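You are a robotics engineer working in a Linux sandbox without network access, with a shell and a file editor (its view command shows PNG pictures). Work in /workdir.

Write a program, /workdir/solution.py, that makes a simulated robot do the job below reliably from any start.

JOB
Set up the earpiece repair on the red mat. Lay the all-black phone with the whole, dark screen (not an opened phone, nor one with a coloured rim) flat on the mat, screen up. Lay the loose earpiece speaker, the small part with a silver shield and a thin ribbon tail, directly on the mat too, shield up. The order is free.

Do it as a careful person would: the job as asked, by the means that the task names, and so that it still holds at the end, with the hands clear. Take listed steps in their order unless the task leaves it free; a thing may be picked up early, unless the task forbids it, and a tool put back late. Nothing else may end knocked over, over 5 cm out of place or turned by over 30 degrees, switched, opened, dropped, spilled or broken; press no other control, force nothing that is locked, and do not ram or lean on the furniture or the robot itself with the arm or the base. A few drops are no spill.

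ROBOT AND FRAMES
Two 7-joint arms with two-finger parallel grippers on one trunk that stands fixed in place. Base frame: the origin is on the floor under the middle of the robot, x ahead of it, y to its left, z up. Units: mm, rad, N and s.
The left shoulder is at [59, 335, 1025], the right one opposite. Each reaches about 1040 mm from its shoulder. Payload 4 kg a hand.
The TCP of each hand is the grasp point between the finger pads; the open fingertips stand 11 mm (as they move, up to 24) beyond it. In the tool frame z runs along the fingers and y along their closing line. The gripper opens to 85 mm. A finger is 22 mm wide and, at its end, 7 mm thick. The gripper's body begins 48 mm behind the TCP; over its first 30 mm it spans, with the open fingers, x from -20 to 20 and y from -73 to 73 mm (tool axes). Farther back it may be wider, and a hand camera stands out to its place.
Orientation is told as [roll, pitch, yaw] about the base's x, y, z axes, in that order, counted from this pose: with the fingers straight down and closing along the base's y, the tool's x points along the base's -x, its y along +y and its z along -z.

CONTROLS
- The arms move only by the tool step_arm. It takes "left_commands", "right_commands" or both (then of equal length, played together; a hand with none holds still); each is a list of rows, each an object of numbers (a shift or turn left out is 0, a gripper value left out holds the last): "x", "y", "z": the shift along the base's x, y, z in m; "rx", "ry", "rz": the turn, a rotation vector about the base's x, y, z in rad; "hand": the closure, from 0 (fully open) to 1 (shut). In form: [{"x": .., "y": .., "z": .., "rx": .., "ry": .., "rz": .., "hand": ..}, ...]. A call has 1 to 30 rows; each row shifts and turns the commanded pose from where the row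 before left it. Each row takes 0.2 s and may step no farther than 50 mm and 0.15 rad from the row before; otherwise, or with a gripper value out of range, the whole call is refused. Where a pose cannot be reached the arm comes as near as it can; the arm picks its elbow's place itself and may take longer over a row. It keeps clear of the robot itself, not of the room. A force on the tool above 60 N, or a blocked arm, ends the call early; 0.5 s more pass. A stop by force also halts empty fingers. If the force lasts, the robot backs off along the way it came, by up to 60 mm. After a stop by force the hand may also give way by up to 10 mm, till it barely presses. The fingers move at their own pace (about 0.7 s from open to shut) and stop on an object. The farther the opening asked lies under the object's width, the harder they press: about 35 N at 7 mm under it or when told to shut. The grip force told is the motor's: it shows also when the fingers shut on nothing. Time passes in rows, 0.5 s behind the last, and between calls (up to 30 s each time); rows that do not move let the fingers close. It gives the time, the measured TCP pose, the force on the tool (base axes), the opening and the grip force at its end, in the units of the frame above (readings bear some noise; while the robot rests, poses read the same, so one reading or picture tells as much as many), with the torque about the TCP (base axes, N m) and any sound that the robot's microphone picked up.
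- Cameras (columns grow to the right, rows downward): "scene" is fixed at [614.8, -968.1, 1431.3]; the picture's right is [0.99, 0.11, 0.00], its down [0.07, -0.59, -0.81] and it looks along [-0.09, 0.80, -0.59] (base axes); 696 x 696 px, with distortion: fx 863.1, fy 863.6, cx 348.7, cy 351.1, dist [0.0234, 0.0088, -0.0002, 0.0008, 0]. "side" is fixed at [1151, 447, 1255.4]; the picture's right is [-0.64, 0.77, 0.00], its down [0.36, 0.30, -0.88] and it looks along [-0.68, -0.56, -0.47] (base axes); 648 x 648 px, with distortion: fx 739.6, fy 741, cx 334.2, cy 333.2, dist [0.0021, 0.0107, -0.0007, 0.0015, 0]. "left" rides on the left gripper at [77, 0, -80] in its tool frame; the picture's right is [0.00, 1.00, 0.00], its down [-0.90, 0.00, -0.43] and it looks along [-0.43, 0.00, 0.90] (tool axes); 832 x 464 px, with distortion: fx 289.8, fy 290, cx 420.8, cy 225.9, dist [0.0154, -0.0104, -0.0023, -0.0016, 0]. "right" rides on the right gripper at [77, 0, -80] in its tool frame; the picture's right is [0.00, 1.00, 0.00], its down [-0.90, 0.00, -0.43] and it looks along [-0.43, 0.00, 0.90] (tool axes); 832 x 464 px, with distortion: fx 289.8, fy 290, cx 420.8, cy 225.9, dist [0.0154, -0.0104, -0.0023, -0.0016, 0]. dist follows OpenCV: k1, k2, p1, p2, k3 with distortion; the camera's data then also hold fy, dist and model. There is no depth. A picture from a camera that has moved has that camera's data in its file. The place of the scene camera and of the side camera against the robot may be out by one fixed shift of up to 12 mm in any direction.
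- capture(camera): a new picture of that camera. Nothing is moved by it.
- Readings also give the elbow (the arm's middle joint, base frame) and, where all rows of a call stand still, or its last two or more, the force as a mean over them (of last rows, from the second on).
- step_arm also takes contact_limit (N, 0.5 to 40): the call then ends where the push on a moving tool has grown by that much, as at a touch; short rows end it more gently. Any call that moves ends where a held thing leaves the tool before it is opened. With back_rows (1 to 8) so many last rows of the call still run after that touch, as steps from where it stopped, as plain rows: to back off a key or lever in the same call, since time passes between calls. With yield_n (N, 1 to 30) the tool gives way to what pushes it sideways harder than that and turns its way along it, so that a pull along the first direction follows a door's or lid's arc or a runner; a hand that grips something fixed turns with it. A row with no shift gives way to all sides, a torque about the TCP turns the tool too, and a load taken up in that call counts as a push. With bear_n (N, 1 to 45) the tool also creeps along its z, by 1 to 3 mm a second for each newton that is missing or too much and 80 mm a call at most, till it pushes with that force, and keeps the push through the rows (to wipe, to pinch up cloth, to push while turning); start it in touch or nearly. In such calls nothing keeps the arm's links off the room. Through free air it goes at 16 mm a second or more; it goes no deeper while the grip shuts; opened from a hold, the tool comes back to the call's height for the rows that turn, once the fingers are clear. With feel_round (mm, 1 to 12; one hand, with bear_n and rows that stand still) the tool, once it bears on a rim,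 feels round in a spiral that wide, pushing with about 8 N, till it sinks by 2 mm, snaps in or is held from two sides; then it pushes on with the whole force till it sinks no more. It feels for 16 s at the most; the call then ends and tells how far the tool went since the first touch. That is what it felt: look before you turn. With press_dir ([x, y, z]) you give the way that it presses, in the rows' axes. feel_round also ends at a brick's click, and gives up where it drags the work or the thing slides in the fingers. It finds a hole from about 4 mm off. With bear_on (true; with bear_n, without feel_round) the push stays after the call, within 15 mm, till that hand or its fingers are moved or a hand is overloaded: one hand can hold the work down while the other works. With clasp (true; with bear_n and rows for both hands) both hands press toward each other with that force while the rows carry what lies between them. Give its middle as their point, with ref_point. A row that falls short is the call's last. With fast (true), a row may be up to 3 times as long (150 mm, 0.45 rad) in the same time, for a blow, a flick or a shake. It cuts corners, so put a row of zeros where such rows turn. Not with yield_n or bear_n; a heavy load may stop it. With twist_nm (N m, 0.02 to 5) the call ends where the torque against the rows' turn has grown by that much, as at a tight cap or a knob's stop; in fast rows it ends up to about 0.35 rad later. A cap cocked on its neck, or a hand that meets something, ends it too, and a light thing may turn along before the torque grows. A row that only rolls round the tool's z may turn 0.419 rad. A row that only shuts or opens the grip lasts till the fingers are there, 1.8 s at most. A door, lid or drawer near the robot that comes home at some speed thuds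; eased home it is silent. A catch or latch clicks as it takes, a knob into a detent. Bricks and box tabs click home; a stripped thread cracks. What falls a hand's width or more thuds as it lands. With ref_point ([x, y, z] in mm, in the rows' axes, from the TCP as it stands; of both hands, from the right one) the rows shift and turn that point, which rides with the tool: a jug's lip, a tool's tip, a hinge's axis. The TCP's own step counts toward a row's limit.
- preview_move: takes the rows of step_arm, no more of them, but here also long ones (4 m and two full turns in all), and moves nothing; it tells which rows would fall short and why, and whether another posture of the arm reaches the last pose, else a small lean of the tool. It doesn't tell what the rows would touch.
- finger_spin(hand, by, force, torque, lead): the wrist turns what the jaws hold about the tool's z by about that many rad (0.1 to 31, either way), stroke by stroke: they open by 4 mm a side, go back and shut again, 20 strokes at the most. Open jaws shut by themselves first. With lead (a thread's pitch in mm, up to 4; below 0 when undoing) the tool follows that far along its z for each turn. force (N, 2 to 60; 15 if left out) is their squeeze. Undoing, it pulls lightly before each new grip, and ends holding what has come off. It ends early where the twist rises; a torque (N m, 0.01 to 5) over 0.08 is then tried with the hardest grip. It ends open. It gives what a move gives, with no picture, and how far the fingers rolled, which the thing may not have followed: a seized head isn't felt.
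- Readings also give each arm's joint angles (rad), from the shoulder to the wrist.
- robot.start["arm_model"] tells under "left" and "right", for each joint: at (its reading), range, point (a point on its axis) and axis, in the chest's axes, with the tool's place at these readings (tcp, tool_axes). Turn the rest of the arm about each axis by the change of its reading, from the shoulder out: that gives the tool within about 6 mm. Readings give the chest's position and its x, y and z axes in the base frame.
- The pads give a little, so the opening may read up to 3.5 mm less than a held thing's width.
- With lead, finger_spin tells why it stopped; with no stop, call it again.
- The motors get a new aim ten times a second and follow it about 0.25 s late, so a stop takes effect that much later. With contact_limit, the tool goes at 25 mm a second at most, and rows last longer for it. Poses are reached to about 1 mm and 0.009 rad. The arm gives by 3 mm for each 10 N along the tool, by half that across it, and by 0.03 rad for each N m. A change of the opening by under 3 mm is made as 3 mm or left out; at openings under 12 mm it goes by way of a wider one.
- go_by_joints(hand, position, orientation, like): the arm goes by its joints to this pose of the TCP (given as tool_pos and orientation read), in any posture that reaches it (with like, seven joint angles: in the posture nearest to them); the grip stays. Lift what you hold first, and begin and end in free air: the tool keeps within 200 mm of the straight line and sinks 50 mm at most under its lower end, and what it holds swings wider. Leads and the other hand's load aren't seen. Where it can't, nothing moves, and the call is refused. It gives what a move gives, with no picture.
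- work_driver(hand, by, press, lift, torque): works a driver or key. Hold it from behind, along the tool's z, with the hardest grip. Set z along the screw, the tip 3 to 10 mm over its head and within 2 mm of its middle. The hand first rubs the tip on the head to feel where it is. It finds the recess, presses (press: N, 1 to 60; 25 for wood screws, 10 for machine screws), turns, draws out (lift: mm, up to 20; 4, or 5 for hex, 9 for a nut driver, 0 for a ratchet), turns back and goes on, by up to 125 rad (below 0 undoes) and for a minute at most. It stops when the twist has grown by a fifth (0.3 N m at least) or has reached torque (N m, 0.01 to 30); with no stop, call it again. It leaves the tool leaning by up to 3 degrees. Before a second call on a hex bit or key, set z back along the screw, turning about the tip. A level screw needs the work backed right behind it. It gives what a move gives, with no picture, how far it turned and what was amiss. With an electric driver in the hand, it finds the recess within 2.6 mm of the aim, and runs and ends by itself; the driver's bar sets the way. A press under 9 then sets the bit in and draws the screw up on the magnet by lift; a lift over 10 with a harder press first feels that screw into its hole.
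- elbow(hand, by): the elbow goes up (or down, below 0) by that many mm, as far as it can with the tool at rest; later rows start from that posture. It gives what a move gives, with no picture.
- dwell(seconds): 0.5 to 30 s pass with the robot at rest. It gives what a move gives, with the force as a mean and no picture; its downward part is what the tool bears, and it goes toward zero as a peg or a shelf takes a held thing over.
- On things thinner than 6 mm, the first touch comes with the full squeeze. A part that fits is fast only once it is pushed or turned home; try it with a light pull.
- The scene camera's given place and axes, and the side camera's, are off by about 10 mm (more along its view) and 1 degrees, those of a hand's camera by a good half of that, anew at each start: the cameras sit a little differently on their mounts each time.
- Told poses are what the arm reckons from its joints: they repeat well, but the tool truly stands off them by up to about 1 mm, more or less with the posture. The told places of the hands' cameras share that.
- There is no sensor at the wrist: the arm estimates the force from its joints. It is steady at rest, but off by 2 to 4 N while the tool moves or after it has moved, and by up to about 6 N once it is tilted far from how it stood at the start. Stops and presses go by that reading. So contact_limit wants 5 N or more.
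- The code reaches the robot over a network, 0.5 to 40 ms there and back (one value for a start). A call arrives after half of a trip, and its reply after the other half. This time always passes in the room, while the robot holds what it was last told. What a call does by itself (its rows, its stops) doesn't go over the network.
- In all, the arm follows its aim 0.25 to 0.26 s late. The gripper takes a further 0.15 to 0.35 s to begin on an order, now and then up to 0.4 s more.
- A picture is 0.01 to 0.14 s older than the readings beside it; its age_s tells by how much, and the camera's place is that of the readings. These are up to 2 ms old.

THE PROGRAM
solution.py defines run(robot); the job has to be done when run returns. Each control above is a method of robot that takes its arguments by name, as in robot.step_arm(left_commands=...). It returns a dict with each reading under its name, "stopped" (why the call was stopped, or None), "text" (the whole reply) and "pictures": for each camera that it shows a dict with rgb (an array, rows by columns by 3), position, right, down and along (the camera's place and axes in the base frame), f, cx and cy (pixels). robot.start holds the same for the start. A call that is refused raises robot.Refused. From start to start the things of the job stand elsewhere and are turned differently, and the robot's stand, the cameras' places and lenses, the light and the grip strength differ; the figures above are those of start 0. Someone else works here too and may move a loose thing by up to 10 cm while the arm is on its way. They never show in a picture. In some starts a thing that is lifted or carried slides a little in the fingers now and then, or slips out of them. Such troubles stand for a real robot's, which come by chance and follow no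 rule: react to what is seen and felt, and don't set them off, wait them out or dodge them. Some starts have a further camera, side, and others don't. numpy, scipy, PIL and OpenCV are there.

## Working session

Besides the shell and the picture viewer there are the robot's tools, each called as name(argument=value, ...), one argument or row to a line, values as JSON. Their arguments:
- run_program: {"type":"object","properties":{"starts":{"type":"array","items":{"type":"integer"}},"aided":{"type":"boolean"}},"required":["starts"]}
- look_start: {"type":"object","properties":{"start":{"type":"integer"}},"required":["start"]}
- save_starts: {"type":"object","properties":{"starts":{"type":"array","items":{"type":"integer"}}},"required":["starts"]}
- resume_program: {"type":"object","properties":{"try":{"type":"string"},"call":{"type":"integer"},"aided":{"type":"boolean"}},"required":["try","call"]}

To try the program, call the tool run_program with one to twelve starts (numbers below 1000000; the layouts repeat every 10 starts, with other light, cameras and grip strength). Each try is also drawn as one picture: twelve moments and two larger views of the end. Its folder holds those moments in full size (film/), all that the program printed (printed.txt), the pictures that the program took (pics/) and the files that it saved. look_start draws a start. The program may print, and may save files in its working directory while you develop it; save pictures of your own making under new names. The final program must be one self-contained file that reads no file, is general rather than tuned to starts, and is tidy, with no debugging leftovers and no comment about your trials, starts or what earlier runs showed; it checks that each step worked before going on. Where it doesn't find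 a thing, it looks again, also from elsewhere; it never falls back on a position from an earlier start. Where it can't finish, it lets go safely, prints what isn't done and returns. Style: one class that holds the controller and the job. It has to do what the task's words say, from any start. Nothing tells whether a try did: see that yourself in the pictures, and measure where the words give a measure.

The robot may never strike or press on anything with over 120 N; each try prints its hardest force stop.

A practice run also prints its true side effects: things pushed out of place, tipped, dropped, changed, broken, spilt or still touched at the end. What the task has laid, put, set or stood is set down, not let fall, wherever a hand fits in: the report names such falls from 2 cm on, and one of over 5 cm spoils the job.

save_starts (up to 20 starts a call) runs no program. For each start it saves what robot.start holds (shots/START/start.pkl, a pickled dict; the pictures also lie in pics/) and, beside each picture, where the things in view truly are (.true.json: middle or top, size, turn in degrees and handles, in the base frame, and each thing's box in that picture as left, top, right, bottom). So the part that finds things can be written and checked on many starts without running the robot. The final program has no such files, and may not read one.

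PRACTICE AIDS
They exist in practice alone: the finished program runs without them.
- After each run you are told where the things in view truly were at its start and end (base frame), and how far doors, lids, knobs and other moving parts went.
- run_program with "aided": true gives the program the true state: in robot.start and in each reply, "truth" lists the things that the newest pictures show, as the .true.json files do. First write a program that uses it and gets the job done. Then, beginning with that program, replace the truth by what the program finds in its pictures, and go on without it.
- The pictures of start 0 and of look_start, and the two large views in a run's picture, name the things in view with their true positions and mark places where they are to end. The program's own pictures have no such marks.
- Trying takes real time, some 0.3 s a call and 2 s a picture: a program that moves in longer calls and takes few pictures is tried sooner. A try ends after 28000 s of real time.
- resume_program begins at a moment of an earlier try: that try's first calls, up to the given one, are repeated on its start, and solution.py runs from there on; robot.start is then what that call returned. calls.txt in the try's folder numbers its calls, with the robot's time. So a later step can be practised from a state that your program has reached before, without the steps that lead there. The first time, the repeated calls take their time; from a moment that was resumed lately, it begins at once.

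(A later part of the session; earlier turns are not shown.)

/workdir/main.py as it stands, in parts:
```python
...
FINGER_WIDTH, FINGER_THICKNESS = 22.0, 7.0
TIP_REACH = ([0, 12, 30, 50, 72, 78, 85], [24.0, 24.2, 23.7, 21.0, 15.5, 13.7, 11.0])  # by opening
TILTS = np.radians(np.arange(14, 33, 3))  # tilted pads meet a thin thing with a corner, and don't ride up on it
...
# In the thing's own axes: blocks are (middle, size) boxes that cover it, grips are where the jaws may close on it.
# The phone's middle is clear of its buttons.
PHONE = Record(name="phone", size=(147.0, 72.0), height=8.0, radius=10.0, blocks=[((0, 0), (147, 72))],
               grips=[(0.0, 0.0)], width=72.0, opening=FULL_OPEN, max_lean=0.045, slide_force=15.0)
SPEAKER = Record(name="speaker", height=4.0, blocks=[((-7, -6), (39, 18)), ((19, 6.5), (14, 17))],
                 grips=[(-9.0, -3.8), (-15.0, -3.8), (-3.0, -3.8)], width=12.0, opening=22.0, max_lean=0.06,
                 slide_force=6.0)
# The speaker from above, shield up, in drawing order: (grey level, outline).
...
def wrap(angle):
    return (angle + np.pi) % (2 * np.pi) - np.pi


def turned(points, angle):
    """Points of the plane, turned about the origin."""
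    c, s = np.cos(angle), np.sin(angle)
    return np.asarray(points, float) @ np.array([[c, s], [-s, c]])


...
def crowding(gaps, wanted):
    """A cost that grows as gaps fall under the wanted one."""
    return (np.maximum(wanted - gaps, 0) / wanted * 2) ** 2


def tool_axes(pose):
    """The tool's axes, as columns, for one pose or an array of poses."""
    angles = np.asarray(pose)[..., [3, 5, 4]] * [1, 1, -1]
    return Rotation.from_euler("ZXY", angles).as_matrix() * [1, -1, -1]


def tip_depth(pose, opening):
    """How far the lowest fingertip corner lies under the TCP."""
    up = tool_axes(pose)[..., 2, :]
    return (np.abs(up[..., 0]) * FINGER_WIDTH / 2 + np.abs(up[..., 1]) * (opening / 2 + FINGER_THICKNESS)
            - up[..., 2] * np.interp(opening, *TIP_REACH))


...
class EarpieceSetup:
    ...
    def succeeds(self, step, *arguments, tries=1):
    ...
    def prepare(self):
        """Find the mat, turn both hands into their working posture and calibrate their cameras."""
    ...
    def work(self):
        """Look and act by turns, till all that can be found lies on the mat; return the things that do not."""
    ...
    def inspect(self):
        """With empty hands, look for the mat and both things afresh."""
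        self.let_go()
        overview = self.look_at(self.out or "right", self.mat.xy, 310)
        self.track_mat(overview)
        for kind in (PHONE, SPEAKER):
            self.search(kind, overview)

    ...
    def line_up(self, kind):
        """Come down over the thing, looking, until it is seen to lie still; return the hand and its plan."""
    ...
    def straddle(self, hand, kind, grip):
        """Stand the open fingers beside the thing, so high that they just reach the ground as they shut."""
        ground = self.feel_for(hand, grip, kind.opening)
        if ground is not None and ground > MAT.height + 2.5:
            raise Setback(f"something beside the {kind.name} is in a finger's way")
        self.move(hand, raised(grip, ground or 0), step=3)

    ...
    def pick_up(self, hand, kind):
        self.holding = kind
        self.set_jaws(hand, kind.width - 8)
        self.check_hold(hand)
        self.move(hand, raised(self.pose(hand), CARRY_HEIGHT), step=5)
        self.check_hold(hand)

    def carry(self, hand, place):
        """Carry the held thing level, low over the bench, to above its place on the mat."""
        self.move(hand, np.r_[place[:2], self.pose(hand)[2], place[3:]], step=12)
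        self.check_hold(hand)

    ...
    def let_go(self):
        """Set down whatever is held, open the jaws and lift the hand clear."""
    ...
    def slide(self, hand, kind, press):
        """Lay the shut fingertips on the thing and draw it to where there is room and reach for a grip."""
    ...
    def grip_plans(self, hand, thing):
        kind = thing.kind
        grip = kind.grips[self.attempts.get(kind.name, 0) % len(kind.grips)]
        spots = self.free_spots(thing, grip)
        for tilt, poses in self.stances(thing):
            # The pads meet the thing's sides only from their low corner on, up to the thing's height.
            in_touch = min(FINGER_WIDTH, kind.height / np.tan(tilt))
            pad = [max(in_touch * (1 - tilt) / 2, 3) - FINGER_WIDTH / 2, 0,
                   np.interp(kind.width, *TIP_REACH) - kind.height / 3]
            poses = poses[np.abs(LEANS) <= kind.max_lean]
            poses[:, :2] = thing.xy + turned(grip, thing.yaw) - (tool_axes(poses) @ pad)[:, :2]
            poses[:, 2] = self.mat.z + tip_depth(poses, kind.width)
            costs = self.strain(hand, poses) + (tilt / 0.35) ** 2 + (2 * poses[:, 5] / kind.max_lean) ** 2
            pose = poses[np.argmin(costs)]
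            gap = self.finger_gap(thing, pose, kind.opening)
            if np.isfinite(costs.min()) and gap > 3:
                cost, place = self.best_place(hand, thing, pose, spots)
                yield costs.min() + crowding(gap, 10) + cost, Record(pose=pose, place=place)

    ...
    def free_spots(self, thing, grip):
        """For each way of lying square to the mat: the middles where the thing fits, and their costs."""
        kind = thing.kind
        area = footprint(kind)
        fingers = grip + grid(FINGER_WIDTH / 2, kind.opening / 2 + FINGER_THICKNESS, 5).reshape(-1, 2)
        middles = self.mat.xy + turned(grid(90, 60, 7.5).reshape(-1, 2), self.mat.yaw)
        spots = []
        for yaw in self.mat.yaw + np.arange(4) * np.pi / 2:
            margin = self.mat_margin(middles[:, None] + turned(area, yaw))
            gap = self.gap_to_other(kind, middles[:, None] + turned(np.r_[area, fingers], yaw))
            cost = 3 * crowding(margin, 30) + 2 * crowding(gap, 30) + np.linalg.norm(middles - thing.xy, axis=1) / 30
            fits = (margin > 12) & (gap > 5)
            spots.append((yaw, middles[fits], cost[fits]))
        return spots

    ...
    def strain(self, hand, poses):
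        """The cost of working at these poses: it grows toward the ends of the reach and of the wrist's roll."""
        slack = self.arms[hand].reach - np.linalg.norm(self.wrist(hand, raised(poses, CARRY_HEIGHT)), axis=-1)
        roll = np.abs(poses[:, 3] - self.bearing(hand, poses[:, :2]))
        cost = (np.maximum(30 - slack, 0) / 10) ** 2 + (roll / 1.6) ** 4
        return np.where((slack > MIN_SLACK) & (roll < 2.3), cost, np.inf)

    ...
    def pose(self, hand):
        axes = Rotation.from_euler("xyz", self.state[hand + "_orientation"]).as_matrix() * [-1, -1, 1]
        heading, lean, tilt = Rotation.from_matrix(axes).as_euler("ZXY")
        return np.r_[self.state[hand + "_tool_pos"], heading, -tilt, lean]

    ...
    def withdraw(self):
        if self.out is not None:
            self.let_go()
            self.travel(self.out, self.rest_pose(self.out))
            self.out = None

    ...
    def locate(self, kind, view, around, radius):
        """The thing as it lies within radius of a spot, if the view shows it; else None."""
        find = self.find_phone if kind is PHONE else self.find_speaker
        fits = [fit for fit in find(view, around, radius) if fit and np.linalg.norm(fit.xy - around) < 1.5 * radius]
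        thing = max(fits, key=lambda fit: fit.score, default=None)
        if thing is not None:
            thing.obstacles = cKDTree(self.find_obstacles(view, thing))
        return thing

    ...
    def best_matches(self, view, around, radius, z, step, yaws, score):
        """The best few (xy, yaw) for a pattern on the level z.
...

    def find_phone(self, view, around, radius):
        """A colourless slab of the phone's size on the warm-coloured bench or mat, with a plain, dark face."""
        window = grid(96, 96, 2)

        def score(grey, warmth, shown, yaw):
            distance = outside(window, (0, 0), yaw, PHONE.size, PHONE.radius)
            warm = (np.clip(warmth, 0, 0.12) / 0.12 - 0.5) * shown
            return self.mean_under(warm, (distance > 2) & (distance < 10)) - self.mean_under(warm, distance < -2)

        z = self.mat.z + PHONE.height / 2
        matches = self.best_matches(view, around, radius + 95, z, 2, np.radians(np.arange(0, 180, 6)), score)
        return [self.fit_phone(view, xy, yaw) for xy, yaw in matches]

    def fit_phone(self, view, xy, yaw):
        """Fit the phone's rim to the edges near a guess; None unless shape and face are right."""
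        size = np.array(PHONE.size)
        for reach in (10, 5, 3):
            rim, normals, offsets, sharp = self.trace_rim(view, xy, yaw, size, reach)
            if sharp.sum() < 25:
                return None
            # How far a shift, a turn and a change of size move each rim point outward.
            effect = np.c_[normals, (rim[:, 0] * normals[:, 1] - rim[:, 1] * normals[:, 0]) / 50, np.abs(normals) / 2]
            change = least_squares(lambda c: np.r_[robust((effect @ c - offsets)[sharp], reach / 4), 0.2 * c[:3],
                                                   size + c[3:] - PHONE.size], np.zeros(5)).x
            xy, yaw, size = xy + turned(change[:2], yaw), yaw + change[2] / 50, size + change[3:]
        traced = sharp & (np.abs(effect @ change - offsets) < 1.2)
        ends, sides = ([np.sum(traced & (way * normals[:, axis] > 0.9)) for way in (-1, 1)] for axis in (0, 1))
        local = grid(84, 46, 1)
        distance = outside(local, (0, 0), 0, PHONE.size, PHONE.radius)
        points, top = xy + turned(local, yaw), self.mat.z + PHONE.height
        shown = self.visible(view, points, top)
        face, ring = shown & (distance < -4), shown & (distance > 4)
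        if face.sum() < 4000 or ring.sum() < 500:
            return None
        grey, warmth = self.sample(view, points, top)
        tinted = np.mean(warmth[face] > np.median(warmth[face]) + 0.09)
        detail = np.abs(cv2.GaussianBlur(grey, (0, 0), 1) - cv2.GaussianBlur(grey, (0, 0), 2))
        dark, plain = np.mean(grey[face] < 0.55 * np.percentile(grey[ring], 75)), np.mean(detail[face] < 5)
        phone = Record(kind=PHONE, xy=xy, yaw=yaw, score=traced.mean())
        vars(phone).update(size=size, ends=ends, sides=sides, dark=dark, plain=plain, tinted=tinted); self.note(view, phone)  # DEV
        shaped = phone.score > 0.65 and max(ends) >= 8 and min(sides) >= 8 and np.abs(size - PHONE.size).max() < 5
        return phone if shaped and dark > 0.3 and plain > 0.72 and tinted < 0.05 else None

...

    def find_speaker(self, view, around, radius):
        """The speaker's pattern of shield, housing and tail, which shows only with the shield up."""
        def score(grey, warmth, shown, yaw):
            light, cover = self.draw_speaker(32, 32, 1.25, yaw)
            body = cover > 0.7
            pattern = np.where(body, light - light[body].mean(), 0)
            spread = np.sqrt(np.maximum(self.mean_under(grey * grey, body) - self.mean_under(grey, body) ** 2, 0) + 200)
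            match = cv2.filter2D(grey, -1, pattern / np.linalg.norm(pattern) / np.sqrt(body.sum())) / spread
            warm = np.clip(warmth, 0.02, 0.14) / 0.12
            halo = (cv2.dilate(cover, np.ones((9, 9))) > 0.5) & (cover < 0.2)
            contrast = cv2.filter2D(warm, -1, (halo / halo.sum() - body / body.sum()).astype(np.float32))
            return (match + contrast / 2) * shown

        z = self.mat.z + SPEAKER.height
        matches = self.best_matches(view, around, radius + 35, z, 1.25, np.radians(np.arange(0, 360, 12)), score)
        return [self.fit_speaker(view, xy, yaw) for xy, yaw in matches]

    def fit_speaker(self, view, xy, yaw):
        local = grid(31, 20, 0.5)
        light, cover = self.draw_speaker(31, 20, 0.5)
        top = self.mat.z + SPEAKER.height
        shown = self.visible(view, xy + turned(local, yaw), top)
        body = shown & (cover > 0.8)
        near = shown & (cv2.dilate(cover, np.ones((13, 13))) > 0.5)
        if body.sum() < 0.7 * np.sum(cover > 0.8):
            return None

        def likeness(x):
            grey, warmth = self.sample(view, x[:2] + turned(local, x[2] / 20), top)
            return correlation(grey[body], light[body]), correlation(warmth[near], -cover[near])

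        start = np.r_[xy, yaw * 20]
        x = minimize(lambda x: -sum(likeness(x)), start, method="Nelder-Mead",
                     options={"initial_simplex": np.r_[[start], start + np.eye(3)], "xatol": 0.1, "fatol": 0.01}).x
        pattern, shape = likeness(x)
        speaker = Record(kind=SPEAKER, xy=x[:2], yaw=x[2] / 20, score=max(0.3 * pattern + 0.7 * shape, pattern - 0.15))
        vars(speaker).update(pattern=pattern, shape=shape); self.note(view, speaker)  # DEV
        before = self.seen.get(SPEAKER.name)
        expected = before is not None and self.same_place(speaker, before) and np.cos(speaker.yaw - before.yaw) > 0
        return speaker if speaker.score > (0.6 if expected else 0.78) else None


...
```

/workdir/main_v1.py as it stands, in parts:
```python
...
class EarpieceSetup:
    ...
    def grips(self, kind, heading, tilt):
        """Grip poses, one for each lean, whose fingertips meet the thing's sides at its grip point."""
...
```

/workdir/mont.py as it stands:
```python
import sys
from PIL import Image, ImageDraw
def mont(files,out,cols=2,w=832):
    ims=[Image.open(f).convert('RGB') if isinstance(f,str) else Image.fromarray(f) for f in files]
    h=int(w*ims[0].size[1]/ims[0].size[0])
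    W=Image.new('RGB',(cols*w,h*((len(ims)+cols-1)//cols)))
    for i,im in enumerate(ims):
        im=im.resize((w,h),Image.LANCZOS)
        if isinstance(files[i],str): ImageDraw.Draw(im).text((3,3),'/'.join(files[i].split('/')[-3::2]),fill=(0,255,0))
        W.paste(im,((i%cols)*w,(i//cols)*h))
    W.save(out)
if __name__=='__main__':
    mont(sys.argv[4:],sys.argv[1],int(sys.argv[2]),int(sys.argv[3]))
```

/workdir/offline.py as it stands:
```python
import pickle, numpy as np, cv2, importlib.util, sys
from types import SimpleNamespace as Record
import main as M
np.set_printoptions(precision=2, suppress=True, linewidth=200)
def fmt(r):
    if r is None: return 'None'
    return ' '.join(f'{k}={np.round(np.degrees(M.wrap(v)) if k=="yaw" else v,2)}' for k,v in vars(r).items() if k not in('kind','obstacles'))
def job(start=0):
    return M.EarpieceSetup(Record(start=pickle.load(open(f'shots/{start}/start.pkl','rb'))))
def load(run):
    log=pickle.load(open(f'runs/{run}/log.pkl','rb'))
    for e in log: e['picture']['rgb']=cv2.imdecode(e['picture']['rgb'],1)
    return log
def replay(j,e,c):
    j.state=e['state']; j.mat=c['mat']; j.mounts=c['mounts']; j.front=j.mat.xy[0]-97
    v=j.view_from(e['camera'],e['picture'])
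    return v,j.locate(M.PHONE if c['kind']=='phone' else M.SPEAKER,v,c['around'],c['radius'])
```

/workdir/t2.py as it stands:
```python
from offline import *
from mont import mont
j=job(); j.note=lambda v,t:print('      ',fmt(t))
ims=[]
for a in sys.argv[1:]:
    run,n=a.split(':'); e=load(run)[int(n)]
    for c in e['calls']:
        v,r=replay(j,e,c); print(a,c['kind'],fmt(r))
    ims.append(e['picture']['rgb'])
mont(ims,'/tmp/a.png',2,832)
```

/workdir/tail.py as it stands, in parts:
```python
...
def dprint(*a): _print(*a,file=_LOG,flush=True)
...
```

View /tmp/a.png

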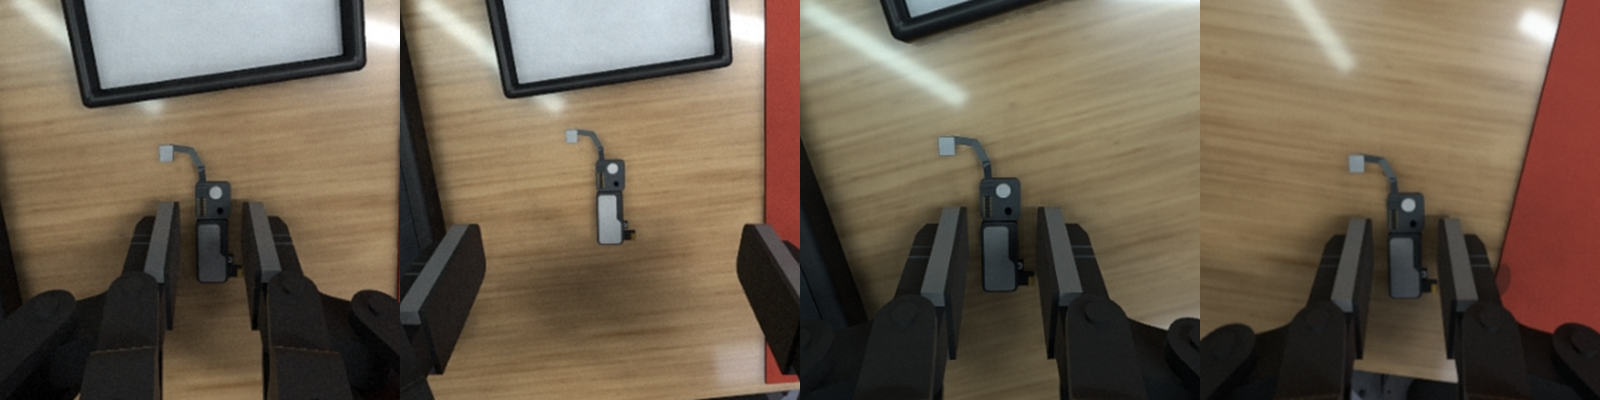

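```bash
cd /workdir && cat > edit3.py <<'EOF'
s=open('main.py').read()
def rep(a,b):
    global s
    assert s.count(a)==1,(a,s.count(a))
    s=s.replace(a,b)
rep("""        find = self.find_phone if kind is PHONE else self.find_speaker
        fits = [fit for fit in find(view, around, radius) if fit and np.linalg.norm(fit.xy - around) < 1.5 * radius]
""","""        match, fit = (self.match_phone, self.fit_phone) if kind is PHONE else (self.match_speaker, self.fit_speaker)
        guesses = match(view, around, radius)
        if kind.name in self.seen:
            guesses.append((self.seen[kind.name].xy, self.seen[kind.name].yaw))
        fits = [fit(view, xy, yaw) for xy, yaw in guesses]
        fits = [thing for thing in fits if thing and np.linalg.norm(thing.xy - around) < 1.5 * radius]
""")
rep("thing = max(fits, key=lambda fit: fit.score, default=None)","thing = max(fits, key=lambda thing: thing.score, default=None)")
rep("def find_phone(","def match_phone(")
rep("def find_speaker(","def match_speaker(")
rep("""        matches = self.best_matches(view, around, radius + 95, z, 2, np.radians(np.arange(0, 180, 6)), score)
        return [self.fit_phone(view, xy, yaw) for xy, yaw in matches]
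""","""        return self.best_matches(view, around, radius + 95, z, 2, np.radians(np.arange(0, 180, 6)), score)
""")
rep("""        matches = self.best_matches(view, around, radius + 35, z, 1.25, np.radians(np.arange(0, 360, 12)), score)
        return [self.fit_speaker(view, xy, yaw) for xy, yaw in matches]
""","""        return self.best_matches(view, around, radius + 35, z, 1.25, np.radians(np.arange(0, 360, 12)), score)
""")
rep('''"""A colourless slab of the phone's size on the warm-coloured bench or mat, with a plain, dark face."""''',
    '''"""Guesses for the phone: colourless slabs of its size on the warm-coloured bench or mat."""''')
rep('''"""The speaker's pattern of shield, housing and tail, which shows only with the shield up."""''',
    '''"""Guesses for the speaker: its pattern of shield, housing and tail, which shows only with the shield up."""''')
rep('''"""Fit the phone's rim to the edges near a guess; None unless shape and face are right."""''',
    '''"""Fit the phone's rim to the edges near a guess; None unless its size is right and its face plain and dark."""''')
rep('''    def fit_speaker(self, view, xy, yaw):
''','''    def fit_speaker(self, view, xy, yaw):
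        """Fit the speaker's pattern and outline near a guess; None unless they agree well with the picture."""
''')
rep("""        spots = []
        for yaw in self.mat.yaw + np.arange(4) * np.pi / 2:""","""        lengthwise = turned([1, 0], self.mat.yaw)
        seat = self.mat.xy + lengthwise * np.copysign(kind.seat, (thing.xy - self.mat.xy) @ lengthwise)
        spots = []
        for yaw in self.mat.yaw + np.arange(4) * np.pi / 2:""")
rep("cost = 3 * crowding(margin, 30) + 2 * crowding(gap, 30) + np.linalg.norm(middles - thing.xy, axis=1) / 30",
    "cost = 3 * crowding(margin, 30) + 2 * crowding(gap, 30) + np.linalg.norm(middles - seat, axis=1) / 30")
rep("""# The phone's middle is clear of its buttons.
""","""# The phone's middle is clear of its buttons. seat: how far from the mat's middle the thing is best laid.
""")
rep("max_lean=0.045, slide_force=15.0)","max_lean=0.045, slide_force=15.0, seat=37.0)")
rep("slide_force=6.0)","slide_force=6.0, seat=45.0)")
rep("and gap > 3:","and gap > 4:")
open('main.py','w').write(s)
EOF
python edit3.py
cat > exp4.py <<'EOF'
class Exp(Dev):
    """put the speaker at awkward places, then let the job fetch it"""
    def mess(s,kind,xy,yaw,push=None):
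        s.attempts={}
        h,plan=s.line_up(kind)
        th=s.seen[kind.name]
        best=None
        for hd in wrap(th.yaw+np.array([0,np.pi])):
            for tilt in TILTS:
              for lean in (0,0.04,-0.04):
                p=np.array([0,0,0,hd,tilt,lean])
                in_touch = min(FINGER_WIDTH, kind.height / np.tan(tilt))
                pad = [max(in_touch * (1 - tilt) / 2, 3) - FINGER_WIDTH / 2, 0, np.interp(kind.width, *TIP_REACH) - kind.height / 3]
                p[:2]=th.xy+turned(kind.grips[0],th.yaw)-(tool_axes(p)@pad)[:2]; p[2]=s.mat.z+tip_depth(p,kind.width)
                turn=wrap(yaw-th.yaw); q=p+[0,0,0,turn,0,0]; q[:2]=xy+turned(p[:2]-th.xy,turn)
                c=s.strain(h,np.array([p,q])).sum()+tilt+abs(lean)*20
                if best is None or c<best[0]: best=(c,p,q)
        if not np.isfinite(best[0]): dprint('  mess unreachable'); return False
        s.straddle(h,kind,best[1]); s.pick_up(h,kind); s.carry(h,best[2]); s.let_go()
        if push is not None:
            s.inspect(); s.attempts={kind.name:3}; h,plan=s.line_up(kind); s.attempts={}
            s.best_shift=lambda *a:np.array(push,float)
            try: s.slide(h,kind,plan.pose)
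            finally: del s.best_shift
        return True
    def run(s):
        s.prepare(); s.inspect()
        m=s.mat.xy.copy(); R=np.radians
        for kind,d,yaw,push in CASES:
            dprint('#### CASE',kind.name,d,yaw,push)
            ok=s.succeeds(s.mess,kind,m+d,R(yaw),push)
            dprint('#### WORK',ok); t=s.state['clock']
            left=s.work()
            dprint('#### RESULT',[k.name for k in left],round(s.state['clock']-t))
        s.withdraw()
JOB=Exp
EOF
cat > c1.py <<'EOF'
CASES=[(SPEAKER,(20,185),90,(24,0)),(SPEAKER,(-20,128),0,None),(SPEAKER,(0,122),90,None),(SPEAKER,(-20,118),10,None),
       (SPEAKER,(-10,235),0,(0,22)),(SPEAKER,(15,190),-95,(33,0)),
       (PHONE,(-5,-230),75,(50,0)),(PHONE,(0,-165),0,None),(PHONE,(0,-125),10,None),(PHONE,(-20,-250),110,(0,-20))]
EOF
cat main.py tail.py c1.py exp4.py > solution.py
```

```text
(no output)
```

run_program(
  starts=[4,2],
)

```text
start 4: the program ran to its end; ended at 839 s after 470 calls; force stops 0; side effects: none; picture: runs/010_start4/film.png
truly, at the start (base frame, mm): black phone middle [740.0, -210.0, 753.0], turned 0.0 degrees; red silicone mat middle [749.0, 15.0, 751.0], turned -92.0 degrees; shielded earpiece speaker middle [715.0, 185.0, 752.0], turned 82.0 degrees
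truly, at the end (base frame, mm): black phone middle [748.0, -21.0, 755.0], turned 87.0 degrees; red silicone mat middle [750.0, 17.0, 751.0], turned -92.0 degrees; shielded earpiece speaker middle [798.0, 98.0, 754.0], turned -1.0 degrees; small glue cap middle [725.0, -371.0, 751.0], turned -90.0 degrees; denim rag middle [715.0, 538.0, 762.0], its own corners [[626.0, 636.0, 740.0], [655.0, 422.0, 752.0], [801.0, 440.0, 767.0], [770.0, 655.0, 767.0]], 100% lying open; squeezed glue tube middle [798.0, -406.0, 757.0], turned -90.0 degrees; black work pad middle [832.0, 502.0, 758.0], turned -90.0 degrees; teal opening lever middle [869.0, -406.0, 756.0], turned -3.0 degrees; teal card holder middle [874.0, -386.0, 757.0], turned -93.0 degrees; right white box middle [892.0, -368.0, 778.0], turned -93.0 degrees; pink pick middle [892.0, -380.0, 761.0], turned -28.0 degrees
truly, parts that move: black phone side button slides from 0 (shut) to 1 (open) mm: -0 at the start, -0 to -0 on the way, -0 at the end; grey pliers arm turns from 0 (shut) to 6 (open) degrees: -0 at the start, -0 to -0 on the way, -0 at the end; red capped screwdriver swivel turns from 0 (shut) to 360 (open) degrees: 0 at the start, 0 to 0 on the way, 0 at the end; grey screwdriver swivel turns from 0 (shut) to 360 (open) degrees: 0.2 at the start, 0.1 to 0.2 on the way, 0.1 at the end

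start 2: the program ran to its end; ended at 523 s after 307 calls; force stops 0; side effects: none; picture: runs/010_start2/film.png
truly, at the start (base frame, mm): black phone middle [790.0, -210.0, 753.0], turned 0.0 degrees; red silicone mat middle [799.0, 14.0, 751.0], turned -92.0 degrees; shielded earpiece speaker middle [721.0, 202.0, 752.0], turned -115.0 degrees; black phone display middle [790.0, -210.0, 757.0], turned 0.0 degrees; small glue cap middle [775.0, -371.0, 751.0], turned -90.0 degrees; black phone side button middle [826.0, -182.0, 753.0], slid to -0.0 (shut 0.0, open 1.0)
truly, at the end (base frame, mm): black phone middle [797.0, -34.0, 755.0], turned -92.0 degrees; red silicone mat middle [799.0, 19.0, 751.0], turned -92.0 degrees; shielded earpiece speaker middle [799.0, 63.0, 754.0], turned 178.0 degrees; small glue cap middle [775.0, -371.0, 751.0], turned -90.0 degrees; denim rag middle [765.0, 538.0, 762.0], its own corners [[676.0, 636.0, 740.0], [705.0, 422.0, 752.0], [851.0, 440.0, 767.0], [820.0, 655.0, 767.0]], 100% lying open; squeezed glue tube middle [848.0, -406.0, 757.0], turned -90.0 degrees; black work pad middle [882.0, 502.0, 758.0], turned -91.0 degrees
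truly, parts that move: black phone side button slides from 0 (shut) to 1 (open) mm: -0 at the start, -0 to -0 on the way, -0 at the end; grey pliers arm turns from 0 (shut) to 6 (open) degrees: -0 at the start, -0 to -0 on the way, -0 at the end; red capped screwdriver swivel turns from 0 (shut) to 360 (open) degrees: 0 at the start, 0 to 0 on the way, 0 at the end; grey screwdriver swivel turns from 0 (shut) to 360 (open) degrees: 0.2 at the start, 0.2 to 0.2 on the way, 0.2 at the end
```

```bash
cd /workdir && cat > show2.sh <<'EOF'
#!/bin/bash
for r in "$@"; do echo "== $r"; awk '/#### CASE/{print; w=0; next} /#### WORK/{w=1} w||/Setback|mess|slid/{print}' $r/dev.txt | grep -v "locate.*score\|\] hold" | sed -e 's/(\?left hand): //;s/(\?right hand): //;s/the force on the tool changed.*/touch/;s/; the commanded pose.*//' -e 's/array//g' -e "s/'pose': //;s/'place': //;s/  */ /g;s/ g [0-9.]* F/ F/" | cut -c1-150; done
EOF
chmod +x show2.sh; ./show2.sh runs/010_start4
```

```text
== runs/010_start4
#### CASE speaker (20, 185) 90 (24, 0)
 [136.3] slid left [798.7 183.2 779. ] [-90.26 13.66 3.12] tipz 752.7 w 0.0 F [-1.7, 1.4, 6.0] 
#### WORK True
 plan right {([ 740.64, -211.45, 767.02, 89.84, 14. , 0. ]), ([716.5 , -7.75, 769.02, 87.63, 14. , 0. ])}
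 [165.2] touch right [ 741. -212.4 762.8] [89.87 13.87 0. ] tipz 749.5 w 85.7 F [1.8, 1.2, 4.2] 
 [170.0] jaws right [ 741.1 -210.9 767.7] [89.9 14.38 -0.11] tipz 749.9 w 72.0 F [2.7, 0.4, 0.5] 
 [179.0] touch right [716.1 -7.4 769.8] [87.57 14.32 -0.06] tipz 752.0 w 72.0 F [0.6, 1.9, 0.9] touch
 [180.5] jaws right [716.1 -7.3 769.7] [87.54 13.98 0.28] tipz 756.1 w 85.1 F [0.1, 1.5, 1.0] 
 [187.4] locate speaker v26 r=420: None cpu 1.5
 plan left {([795.2 , 182.78, 779.95, -91.1 , 14. , 7.5 ]), None}
 shift [-36. 6.]
 [213.2] touch left [796.2 183.7 779.4] [-91.21 13.93 7.57] tipz 752.8 w 0.0 F [1.0, 0.5, 1.1] touch
 [216.3] slid left [762.4 187.6 779. ] [-91.27 14.01 8.23] tipz 752.3 w 0.0 F [1.8, 0.2, 6.0] 
 plan left {([764.48, 191.99, 775.79, -89.5 , 17. , 0.5 ]), ([804.12, 97.95, 777.79, -2.36, 17. , 0.5 ])}
 [241.2] touch left [765.2 192.2 776.1] [-89.38 16.9 0.49] tipz 749.9 w 22.1 F [-0.3, 1.9, 2.7] 
 [244.8] jaws left [763.9 191.6 776.3] [-89.36 16.9 0.55] tipz 749.8 w 12.0 F [-3.6, 0.8, 6.4] 
 [253.6] touch left [803.6 97.3 778. ] [-2.63 17.42 0.49] tipz 751.5 w 12.0 F [0.6, -2.6, -0.4] touch
 [254.9] jaws left [803.6 97.4 778. ] [-2.63 17.42 0.49] tipz 751.7 w 22.1 F [-0.6, -2.0, -1.7] 
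#### RESULT [] 124
#### CASE speaker (-20, 128) 0 None
 mess unreachable
#### WORK True
#### RESULT [] 6
#### CASE speaker (0, 122) 90 None
#### WORK True
 [310.9] locate speaker v40 r=420: None cpu 1.7
 plan left {([752.61, 126.77, 775.67, -90.15, 17. , 0. ]), ([804.27, 98.14, 777.67, -2.39, 17. , 0. ])}
 [331.5] touch left [753.7 127.5 777.9] [-90.27 17.02 0. ] tipz 751.8 w 22.4 F [-0.1, 0.1, 0.1] touch
 [335.3] jaws left [752.1 125.9 778.2] [-90.24 17.07 0.11] tipz 751.8 w 12.0 F [0.1, -1.5, -0.5] 
 [345.1] touch left [803.4 98.9 778.1] [-2.55 17.02 0. ] tipz 751.7 w 12.0 F [-0.6, 0.2, -0.4] touch
 [346.6] jaws left [803.2 99. 777.9] [-2.55 17.02 0. ] tipz 751.8 w 22.1 F [-1.1, -0.3, -1.2] 
#### RESULT [] 46
#### CASE speaker (-20, 118) 10 None
 mess unreachable
#### WORK True
#### RESULT [] 6
#### CASE speaker (-10, 235) 0 (0, 22)
 mess unreachable
#### WORK True
#### RESULT [] 6
#### CASE speaker (15, 190) -95 (33, 0)
 [439.3] slid left [789. 209.5 779. ] [-95.51 13.87 1.56] tipz 752.9 w 0.0 F [-2.6, 1.6, 6.1] 
#### WORK True
 plan left {([784.1 , 214.78, 776.1 , -95.58, 14. , 3. ]), ([785.83, 90.01, 778.1 , -2.39, 14. , 3. ])}
 [465.3] touch left [783.8 214.9 776.6] [-95.73 13.94 2.95] tipz 749.8 w 22.4 F [-1.7, -1.9, 0.7] touch
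 [469.4] jaws left [783.9 214.9 776.7] [-95.73 13.94 2.95] tipz 749.9 w 12.0 F [-0.7, -0.4, -1.1] 
 [478.9] touch left [786.6 90.6 778.3] [-2.3 13.66 3.17] tipz 751.5 w 12.0 F [-1.6, -1.0, 0.8] touch
 [480.4] jaws left [786.2 90.5 778.2] [-2.31 14. 2.84] tipz 751.5 w 21.6 F [-1.2, -1.9, -2.0] 
#### RESULT [] 46
#### CASE phone (-5, -230) 75 (50, 0)
 [549.2] slid right [ 796.9 -206.4 783.2] [75.22 14.21 -0.17] tipz 757.2 w 0.0 F [-4.0, 1.5, 14.0] 
#### WORK True
 plan right {([ 790.41, -212.38, 768.02, 75.61, 20. , -0.5 ]), ([747.2 , -23.8 , 770.02, -2.17, 20. , -0.5 ])}
 [573.1] touch right [ 791. -212.3 763.8] [75.55 19.88 -0.48] tipz 749.3 w 85.1 F [2.5, 1.1, 4.0] 
 [578.2] jaws right [ 790.4 -212.9 768.7] [75.98 20.28 -0.54] tipz 749.9 w 72.0 F [3.3, 1.2, 1.9] 
 [587.3] touch right [748.5 -23.8 770.7] [-2.2 20.28 -0.59] tipz 751.9 w 72.0 F [2.6, 3.0, -0.1] touch
 [588.8] jaws right [748.5 -23.7 770.8] [-2.16 20.28 -0.48] tipz 756.3 w 85.1 F [2.6, 2.9, -0.2] 
#### RESULT [] 45
#### CASE phone (0, -165) 0 None
#### WORK True
 [628.0] locate phone v74 r=420: None cpu 0.4
 plan right {([ 749.01, -152.62, 767.02, -0.11, 14. , 0. ]), ([747.68, -21.31, 769.02, -2.2 , 14. , 0. ])}
 [647.2] touch right [ 749.5 -152.2 764.4] [ 0.38 14.27 0.67] tipz 750.5 w 85.1 F [3.1, 1.3, 1.7] touch
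 [650.8] jaws right [ 748.7 -152.5 768.1] [-0.56 13.98 -0.28] tipz 750.2 w 72.0 F [1.4, 1.5, 0.4] 
 [659.1] touch right [748.8 -20.6 770. ] [-2.17 13.98 -0.28] tipz 752.1 w 72.0 F [-0.4, -0.4, 2.3] touch
 [660.6] jaws right [748.8 -20.7 770. ] [-2.17 13.98 -0.28] tipz 756.4 w 85.1 F [0.4, -0.1, 0.8] 
#### RESULT [] 41
#### CASE phone (0, -125) 10 None
#### WORK True
 plan right {([ 750.19, -112.52, 767.02, 9.55, 14. , 0. ]), ([747.74, -21.14, 769.02, -2.21, 14. , 0. ])}
 [713.4] touch right [ 750.1 -111. 764. ] [ 9.99 14.1 0.39] tipz 750.3 w 85.7 F [0.9, 2.0, 4.6] 
 [717.9] jaws right [ 750.5 -110.1 769.5] [ 9.24 14.04 0.17] tipz 751.7 w 72.0 F [2.1, 2.5, 7.5] 
 [726.4] touch right [747.9 -21. 770. ] [-2.08 13.69 -0.39] tipz 752.0 w 72.0 F [0.8, 0.6, 0.7] touch
 [728.0] jaws right [747.8 -21.1 770.1] [-2.1 13.98 0. ] tipz 756.8 w 85.1 F [1.4, 0.3, 0.0] 
#### RESULT [] 38
#### CASE phone (-20, -250) 110 (0, -20)
 [788.1] slid right [ 735.8 -255.7 783.2] [-69.65 13.47 0.95] tipz 757.2 w 0.0 F [2.7, 5.3, 11.2] 
#### WORK True
 plan right {([ 732.28, -246.7 , 767.02, -70.43, 14. , 0. ]), ([747.97, -21.64, 769.02, -2.18, 14. , 0. ])}
 [811.9] touch right [ 732.1 -246.3 763. ] [-70.51 14.09 0. ] tipz 749.7 w 85.1 F [2.2, 1.0, 0.9] touch
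 [816.1] jaws right [ 732.8 -247.1 767.8] [-69.99 13.98 0. ] tipz 750.1 w 72.0 F [3.3, 0.2, 2.3] 
 [826.7] touch right [748.2 -21.1 769.6] [-2.58 14.04 0.11] tipz 751.8 w 72.0 F [2.6, 0.2, -0.2] touch
 [828.2] jaws right [748.2 -21.1 769.5] [-2.58 14.04 0.11] tipz 756.1 w 85.1 F [2.9, 0.2, -0.4] 
#### RESULT [] 46
```

```bash
cd /workdir && ./show2.sh runs/010_start2 | grep -v "jaws\|plan"
```

```text
== runs/010_start2
#### CASE speaker (20, 185) 90 (24, 0)
 mess unreachable
#### WORK True
 [92.3] locate phone v18 r=420: None cpu 0.5
 [117.2] touch right [ 789.4 -210.6 765.2] [89.31 23.1 -1.32] tipz 749.6 w 85.2 F [0.4, 0.2, 4.0] touch
 [130.7] touch right [794.4 -24.8 772.1] [-2.44 23.1 -1.74] tipz 752.2 w 72.0 F [2.8, 0.8, 2.3] touch
 [158.8] touch left [783.7 202.1 776.2] [23.18 19.82 0. ] tipz 750.0 w 22.1 F [-0.5, -0.9, 0.5] touch
 [170.5] touch left [809.5 63. 778.3] [-2.08 20.23 -0.11] tipz 751.8 w 12.0 F [-1.6, -1.0, 1.6] touch
#### RESULT [] 90
#### CASE speaker (-20, 128) 0 None
 mess unreachable
#### WORK True
#### RESULT [] 6
#### CASE speaker (0, 122) 90 None
 mess unreachable
#### WORK True
#### RESULT [] 6
#### CASE speaker (-20, 118) 10 None
 mess unreachable
#### WORK True
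#### RESULT [] 6
#### CASE speaker (-10, 235) 0 (0, 22)
 mess unreachable
#### WORK True
#### RESULT [] 6
#### CASE speaker (15, 190) -95 (33, 0)
 mess unreachable
#### WORK True
#### RESULT [] 5
#### CASE phone (-5, -230) 75 (50, 0)
 [315.0] slid right [ 827.1 -208. 783.4] [74.86 13.9 -4.17] tipz 757.0 w 0.0 F [-5.4, 0.6, 14.5] 
#### WORK True
 [340.8] touch right [ 820.2 -213.3 765. ] [74.42 32.03 -0.24] tipz 749.6 w 85.2 F [1.1, -1.3, 6.1] 
 [355.3] touch right [797.8 -31.8 771.5] [-2.14 31.97 -0.44] tipz 752.2 w 72.0 F [1.2, 0.5, 2.8] touch
#### RESULT [] 47
#### CASE phone (0, -165) 0 None
#### WORK True
 [395.3] locate phone v55 r=420: None cpu 0.5
 [415.9] touch right [ 798.4 -150.9 764.9] [-0.07 20.11 0.38] tipz 750.5 w 85.7 F [0.5, 0.0, 2.7] touch
 [428.3] touch right [796.6 -26.1 770.6] [-1.58 20.11 0. ] tipz 752.3 w 72.0 F [0.6, -0.3, 1.0] touch
#### RESULT [] 43
#### CASE phone (0, -125) 10 None
#### WORK True
 [485.2] touch right [ 799.8 -109.7 765.5] [ 9.8 20.11 0.54] tipz 750.9 w 85.2 F [1.4, -1.7, 3.2] touch
 [496.1] touch right [796.2 -34.3 772.1] [-2.02 19.77 -0.11] tipz 753.7 w 72.0 F [2.5, 0.1, 2.0] touch
#### RESULT [] 36
#### CASE phone (-20, -250) 110 (0, -20)
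 mess unreachable
#### WORK True
#### RESULT [] 6
```

```bash
cd /workdir && sed -i 's/for lean in (0,0.04,-0.04):/for lean,extra in itertools.product((0,0.04,-0.04),(0,2*np.pi,-2*np.pi)):/; s/turn=wrap(yaw-th.yaw); q=/turn=wrap(yaw-th.yaw)+extra; q=/' exp4.py && cat > c1.py <<'EOF'
CASES=[(SPEAKER,(-20,128),0,None),(SPEAKER,(-20,133),0,None),(SPEAKER,(-20,123),180,None),(SPEAKER,(10,117),180,None),(SPEAKER,(-20,139),0,None),(SPEAKER,(0,128),40,None),
       (SPEAKER,(10,235),0,(0,24)),(SPEAKER,(25,200),-90,(26,0)),(SPEAKER,(15,235),20,(45,22)),(SPEAKER,(-85,200),90,None),(SPEAKER,(15,190),30,(17,0))]
EOF
cat main.py tail.py c1.py exp4.py > solution.py; python t2.py 010_start4:74 010_start2:18 010_start2:55 010_start4:40 | cut -c1-200
```

```text
       xy=[ 749.71 -148.88] yaw=0.01 score=0.77 size=[146.2   77.21] ends=[14 14] sides=[33 13] dark=1.0 plain=0.99 tinted=0.0
       xy=[ 879.97 -113.03] yaw=89.19 score=0.4 size=[147.    72.63] ends=[9 0] sides=[ 9 20] dark=0.11 plain=0.65 tinted=0.03
       xy=[880.64 -94.68] yaw=89.42 score=0.43 size=[149.1   72.52] ends=[7 6] sides=[ 8 18] dark=0.11 plain=0.69 tinted=0.04
       xy=[774.34 321.21] yaw=-0.71 score=0.49 size=[147.  72.] ends=[15  0] sides=[32  0] dark=0.96 plain=1.0 tinted=0.0
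010_start4:74 phone None
       xy=[799.36  98.73] yaw=-1.79 score=0.96 pattern=0.98 shape=0.95
010_start4:74 speaker xy=[799.36  98.73] yaw=-1.79 score=0.96 pattern=0.98 shape=0.95
       xy=[ 787.97 -203.69] yaw=89.35 score=0.99 size=[141.7   68.24] ends=[15 14] sides=[33 33] dark=1.0 plain=0.98 tinted=0.0
       xy=[ 788.26 -178.77] yaw=89.3 score=0.7 size=[147.    68.17] ends=[ 0 15] sides=[26 26] dark=0.86 plain=0.96 tinted=0.16
       xy=[ 787.63 -235.9 ] yaw=89.41 score=0.53 size=[147.    68.34] ends=[0 0] sides=[25 26] dark=0.78 plain=0.95 tinted=0.23
       xy=[926.03 -91.7 ] yaw=82.2 score=0.86 size=[146.56  66.92] ends=[14 15] sides=[33 21] dark=0.03 plain=0.76 tinted=0.0
010_start2:18 phone None
       xy=[777.34 189.69] yaw=-156.26 score=0.88 pattern=0.91 shape=0.87
       xy=[873.22 156.65] yaw=-92.95 score=0.63 pattern=0.78 shape=0.4
       xy=[865.   230.95] yaw=169.75 score=0.64 pattern=0.79 shape=0.32
010_start2:18 speaker xy=[777.34 189.69] yaw=-156.26 score=0.88 pattern=0.91 shape=0.87
       xy=[ 799.4  -144.54] yaw=-1.91 score=0.77 size=[145.    77.97] ends=[14 11] sides=[16 33] dark=0.96 plain=0.96 tinted=0.01
       xy=[936.04 210.82] yaw=1.21 score=0.59 size=[147.  72.] ends=[15  0] sides=[ 0 29] dark=0.05 plain=0.87 tinted=0.0
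       xy=[823.52 320.98] yaw=-0.57 score=0.48 size=[147.  72.] ends=[14  0] sides=[32  0] dark=0.94 plain=1.0 tinted=0.0
       xy=[786.3  359.37] yaw=89.58 score=0.48 size=[147.88  72.  ] ends=[14  0] sides=[ 0 32] dark=1.0 plain=1.0 tinted=0.0
010_start2:55 phone None
       xy=[798.41  63.26] yaw=178.3 score=0.93 pattern=0.96 shape=0.93
       xy=[873.51 157.19] yaw=-96.81 score=0.66 pattern=0.81 shape=0.36
       xy=[865.26 235.92] yaw=170.78 score=0.66 pattern=0.81 shape=0.32
       xy=[827.72  67.41] yaw=-6.48 score=0.62 pattern=0.77 shape=0.42
010_start2:55 speaker xy=[798.41  63.26] yaw=178.3 score=0.93 pattern=0.96 shape=0.93
       xy=[715.02  -6.18] yaw=87.57 score=0.98 size=[147.01  72.47] ends=[13 15] sides=[33 33] dark=0.81 plain=0.99 tinted=0.0
       xy=[716.06  22.27] yaw=87.96 score=0.54 size=[147.    72.15] ends=[0 0] sides=[26 26] dark=0.72 plain=1.0 tinted=0.18
       xy=[713.96 -32.24] yaw=87.58 score=0.66 size=[147.    72.63] ends=[9 0] sides=[27 27] dark=0.67 plain=0.96 tinted=0.16
       xy=[878.16 -94.77] yaw=82.03 score=0.92 size=[150.01  69.98] ends=[14 15] sides=[33 26] dark=0.1 plain=0.76 tinted=0.0
010_start4:40 phone xy=[715.02  -6.18] yaw=87.57 score=0.98 size=[147.01  72.47] ends=[13 15] sides=[33 33] dark=0.81 plain=0.99 tinted=0.0
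       xy=[749.31 135.65] yaw=90.22 score=0.77 pattern=0.92 shape=0.7
       xy=[823.97 160.01] yaw=-93.69 score=0.62 pattern=0.77 shape=0.41
       xy=[814.56 236.07] yaw=170.47 score=0.67 pattern=0.82 shape=0.28
010_start4:40 speaker None
```

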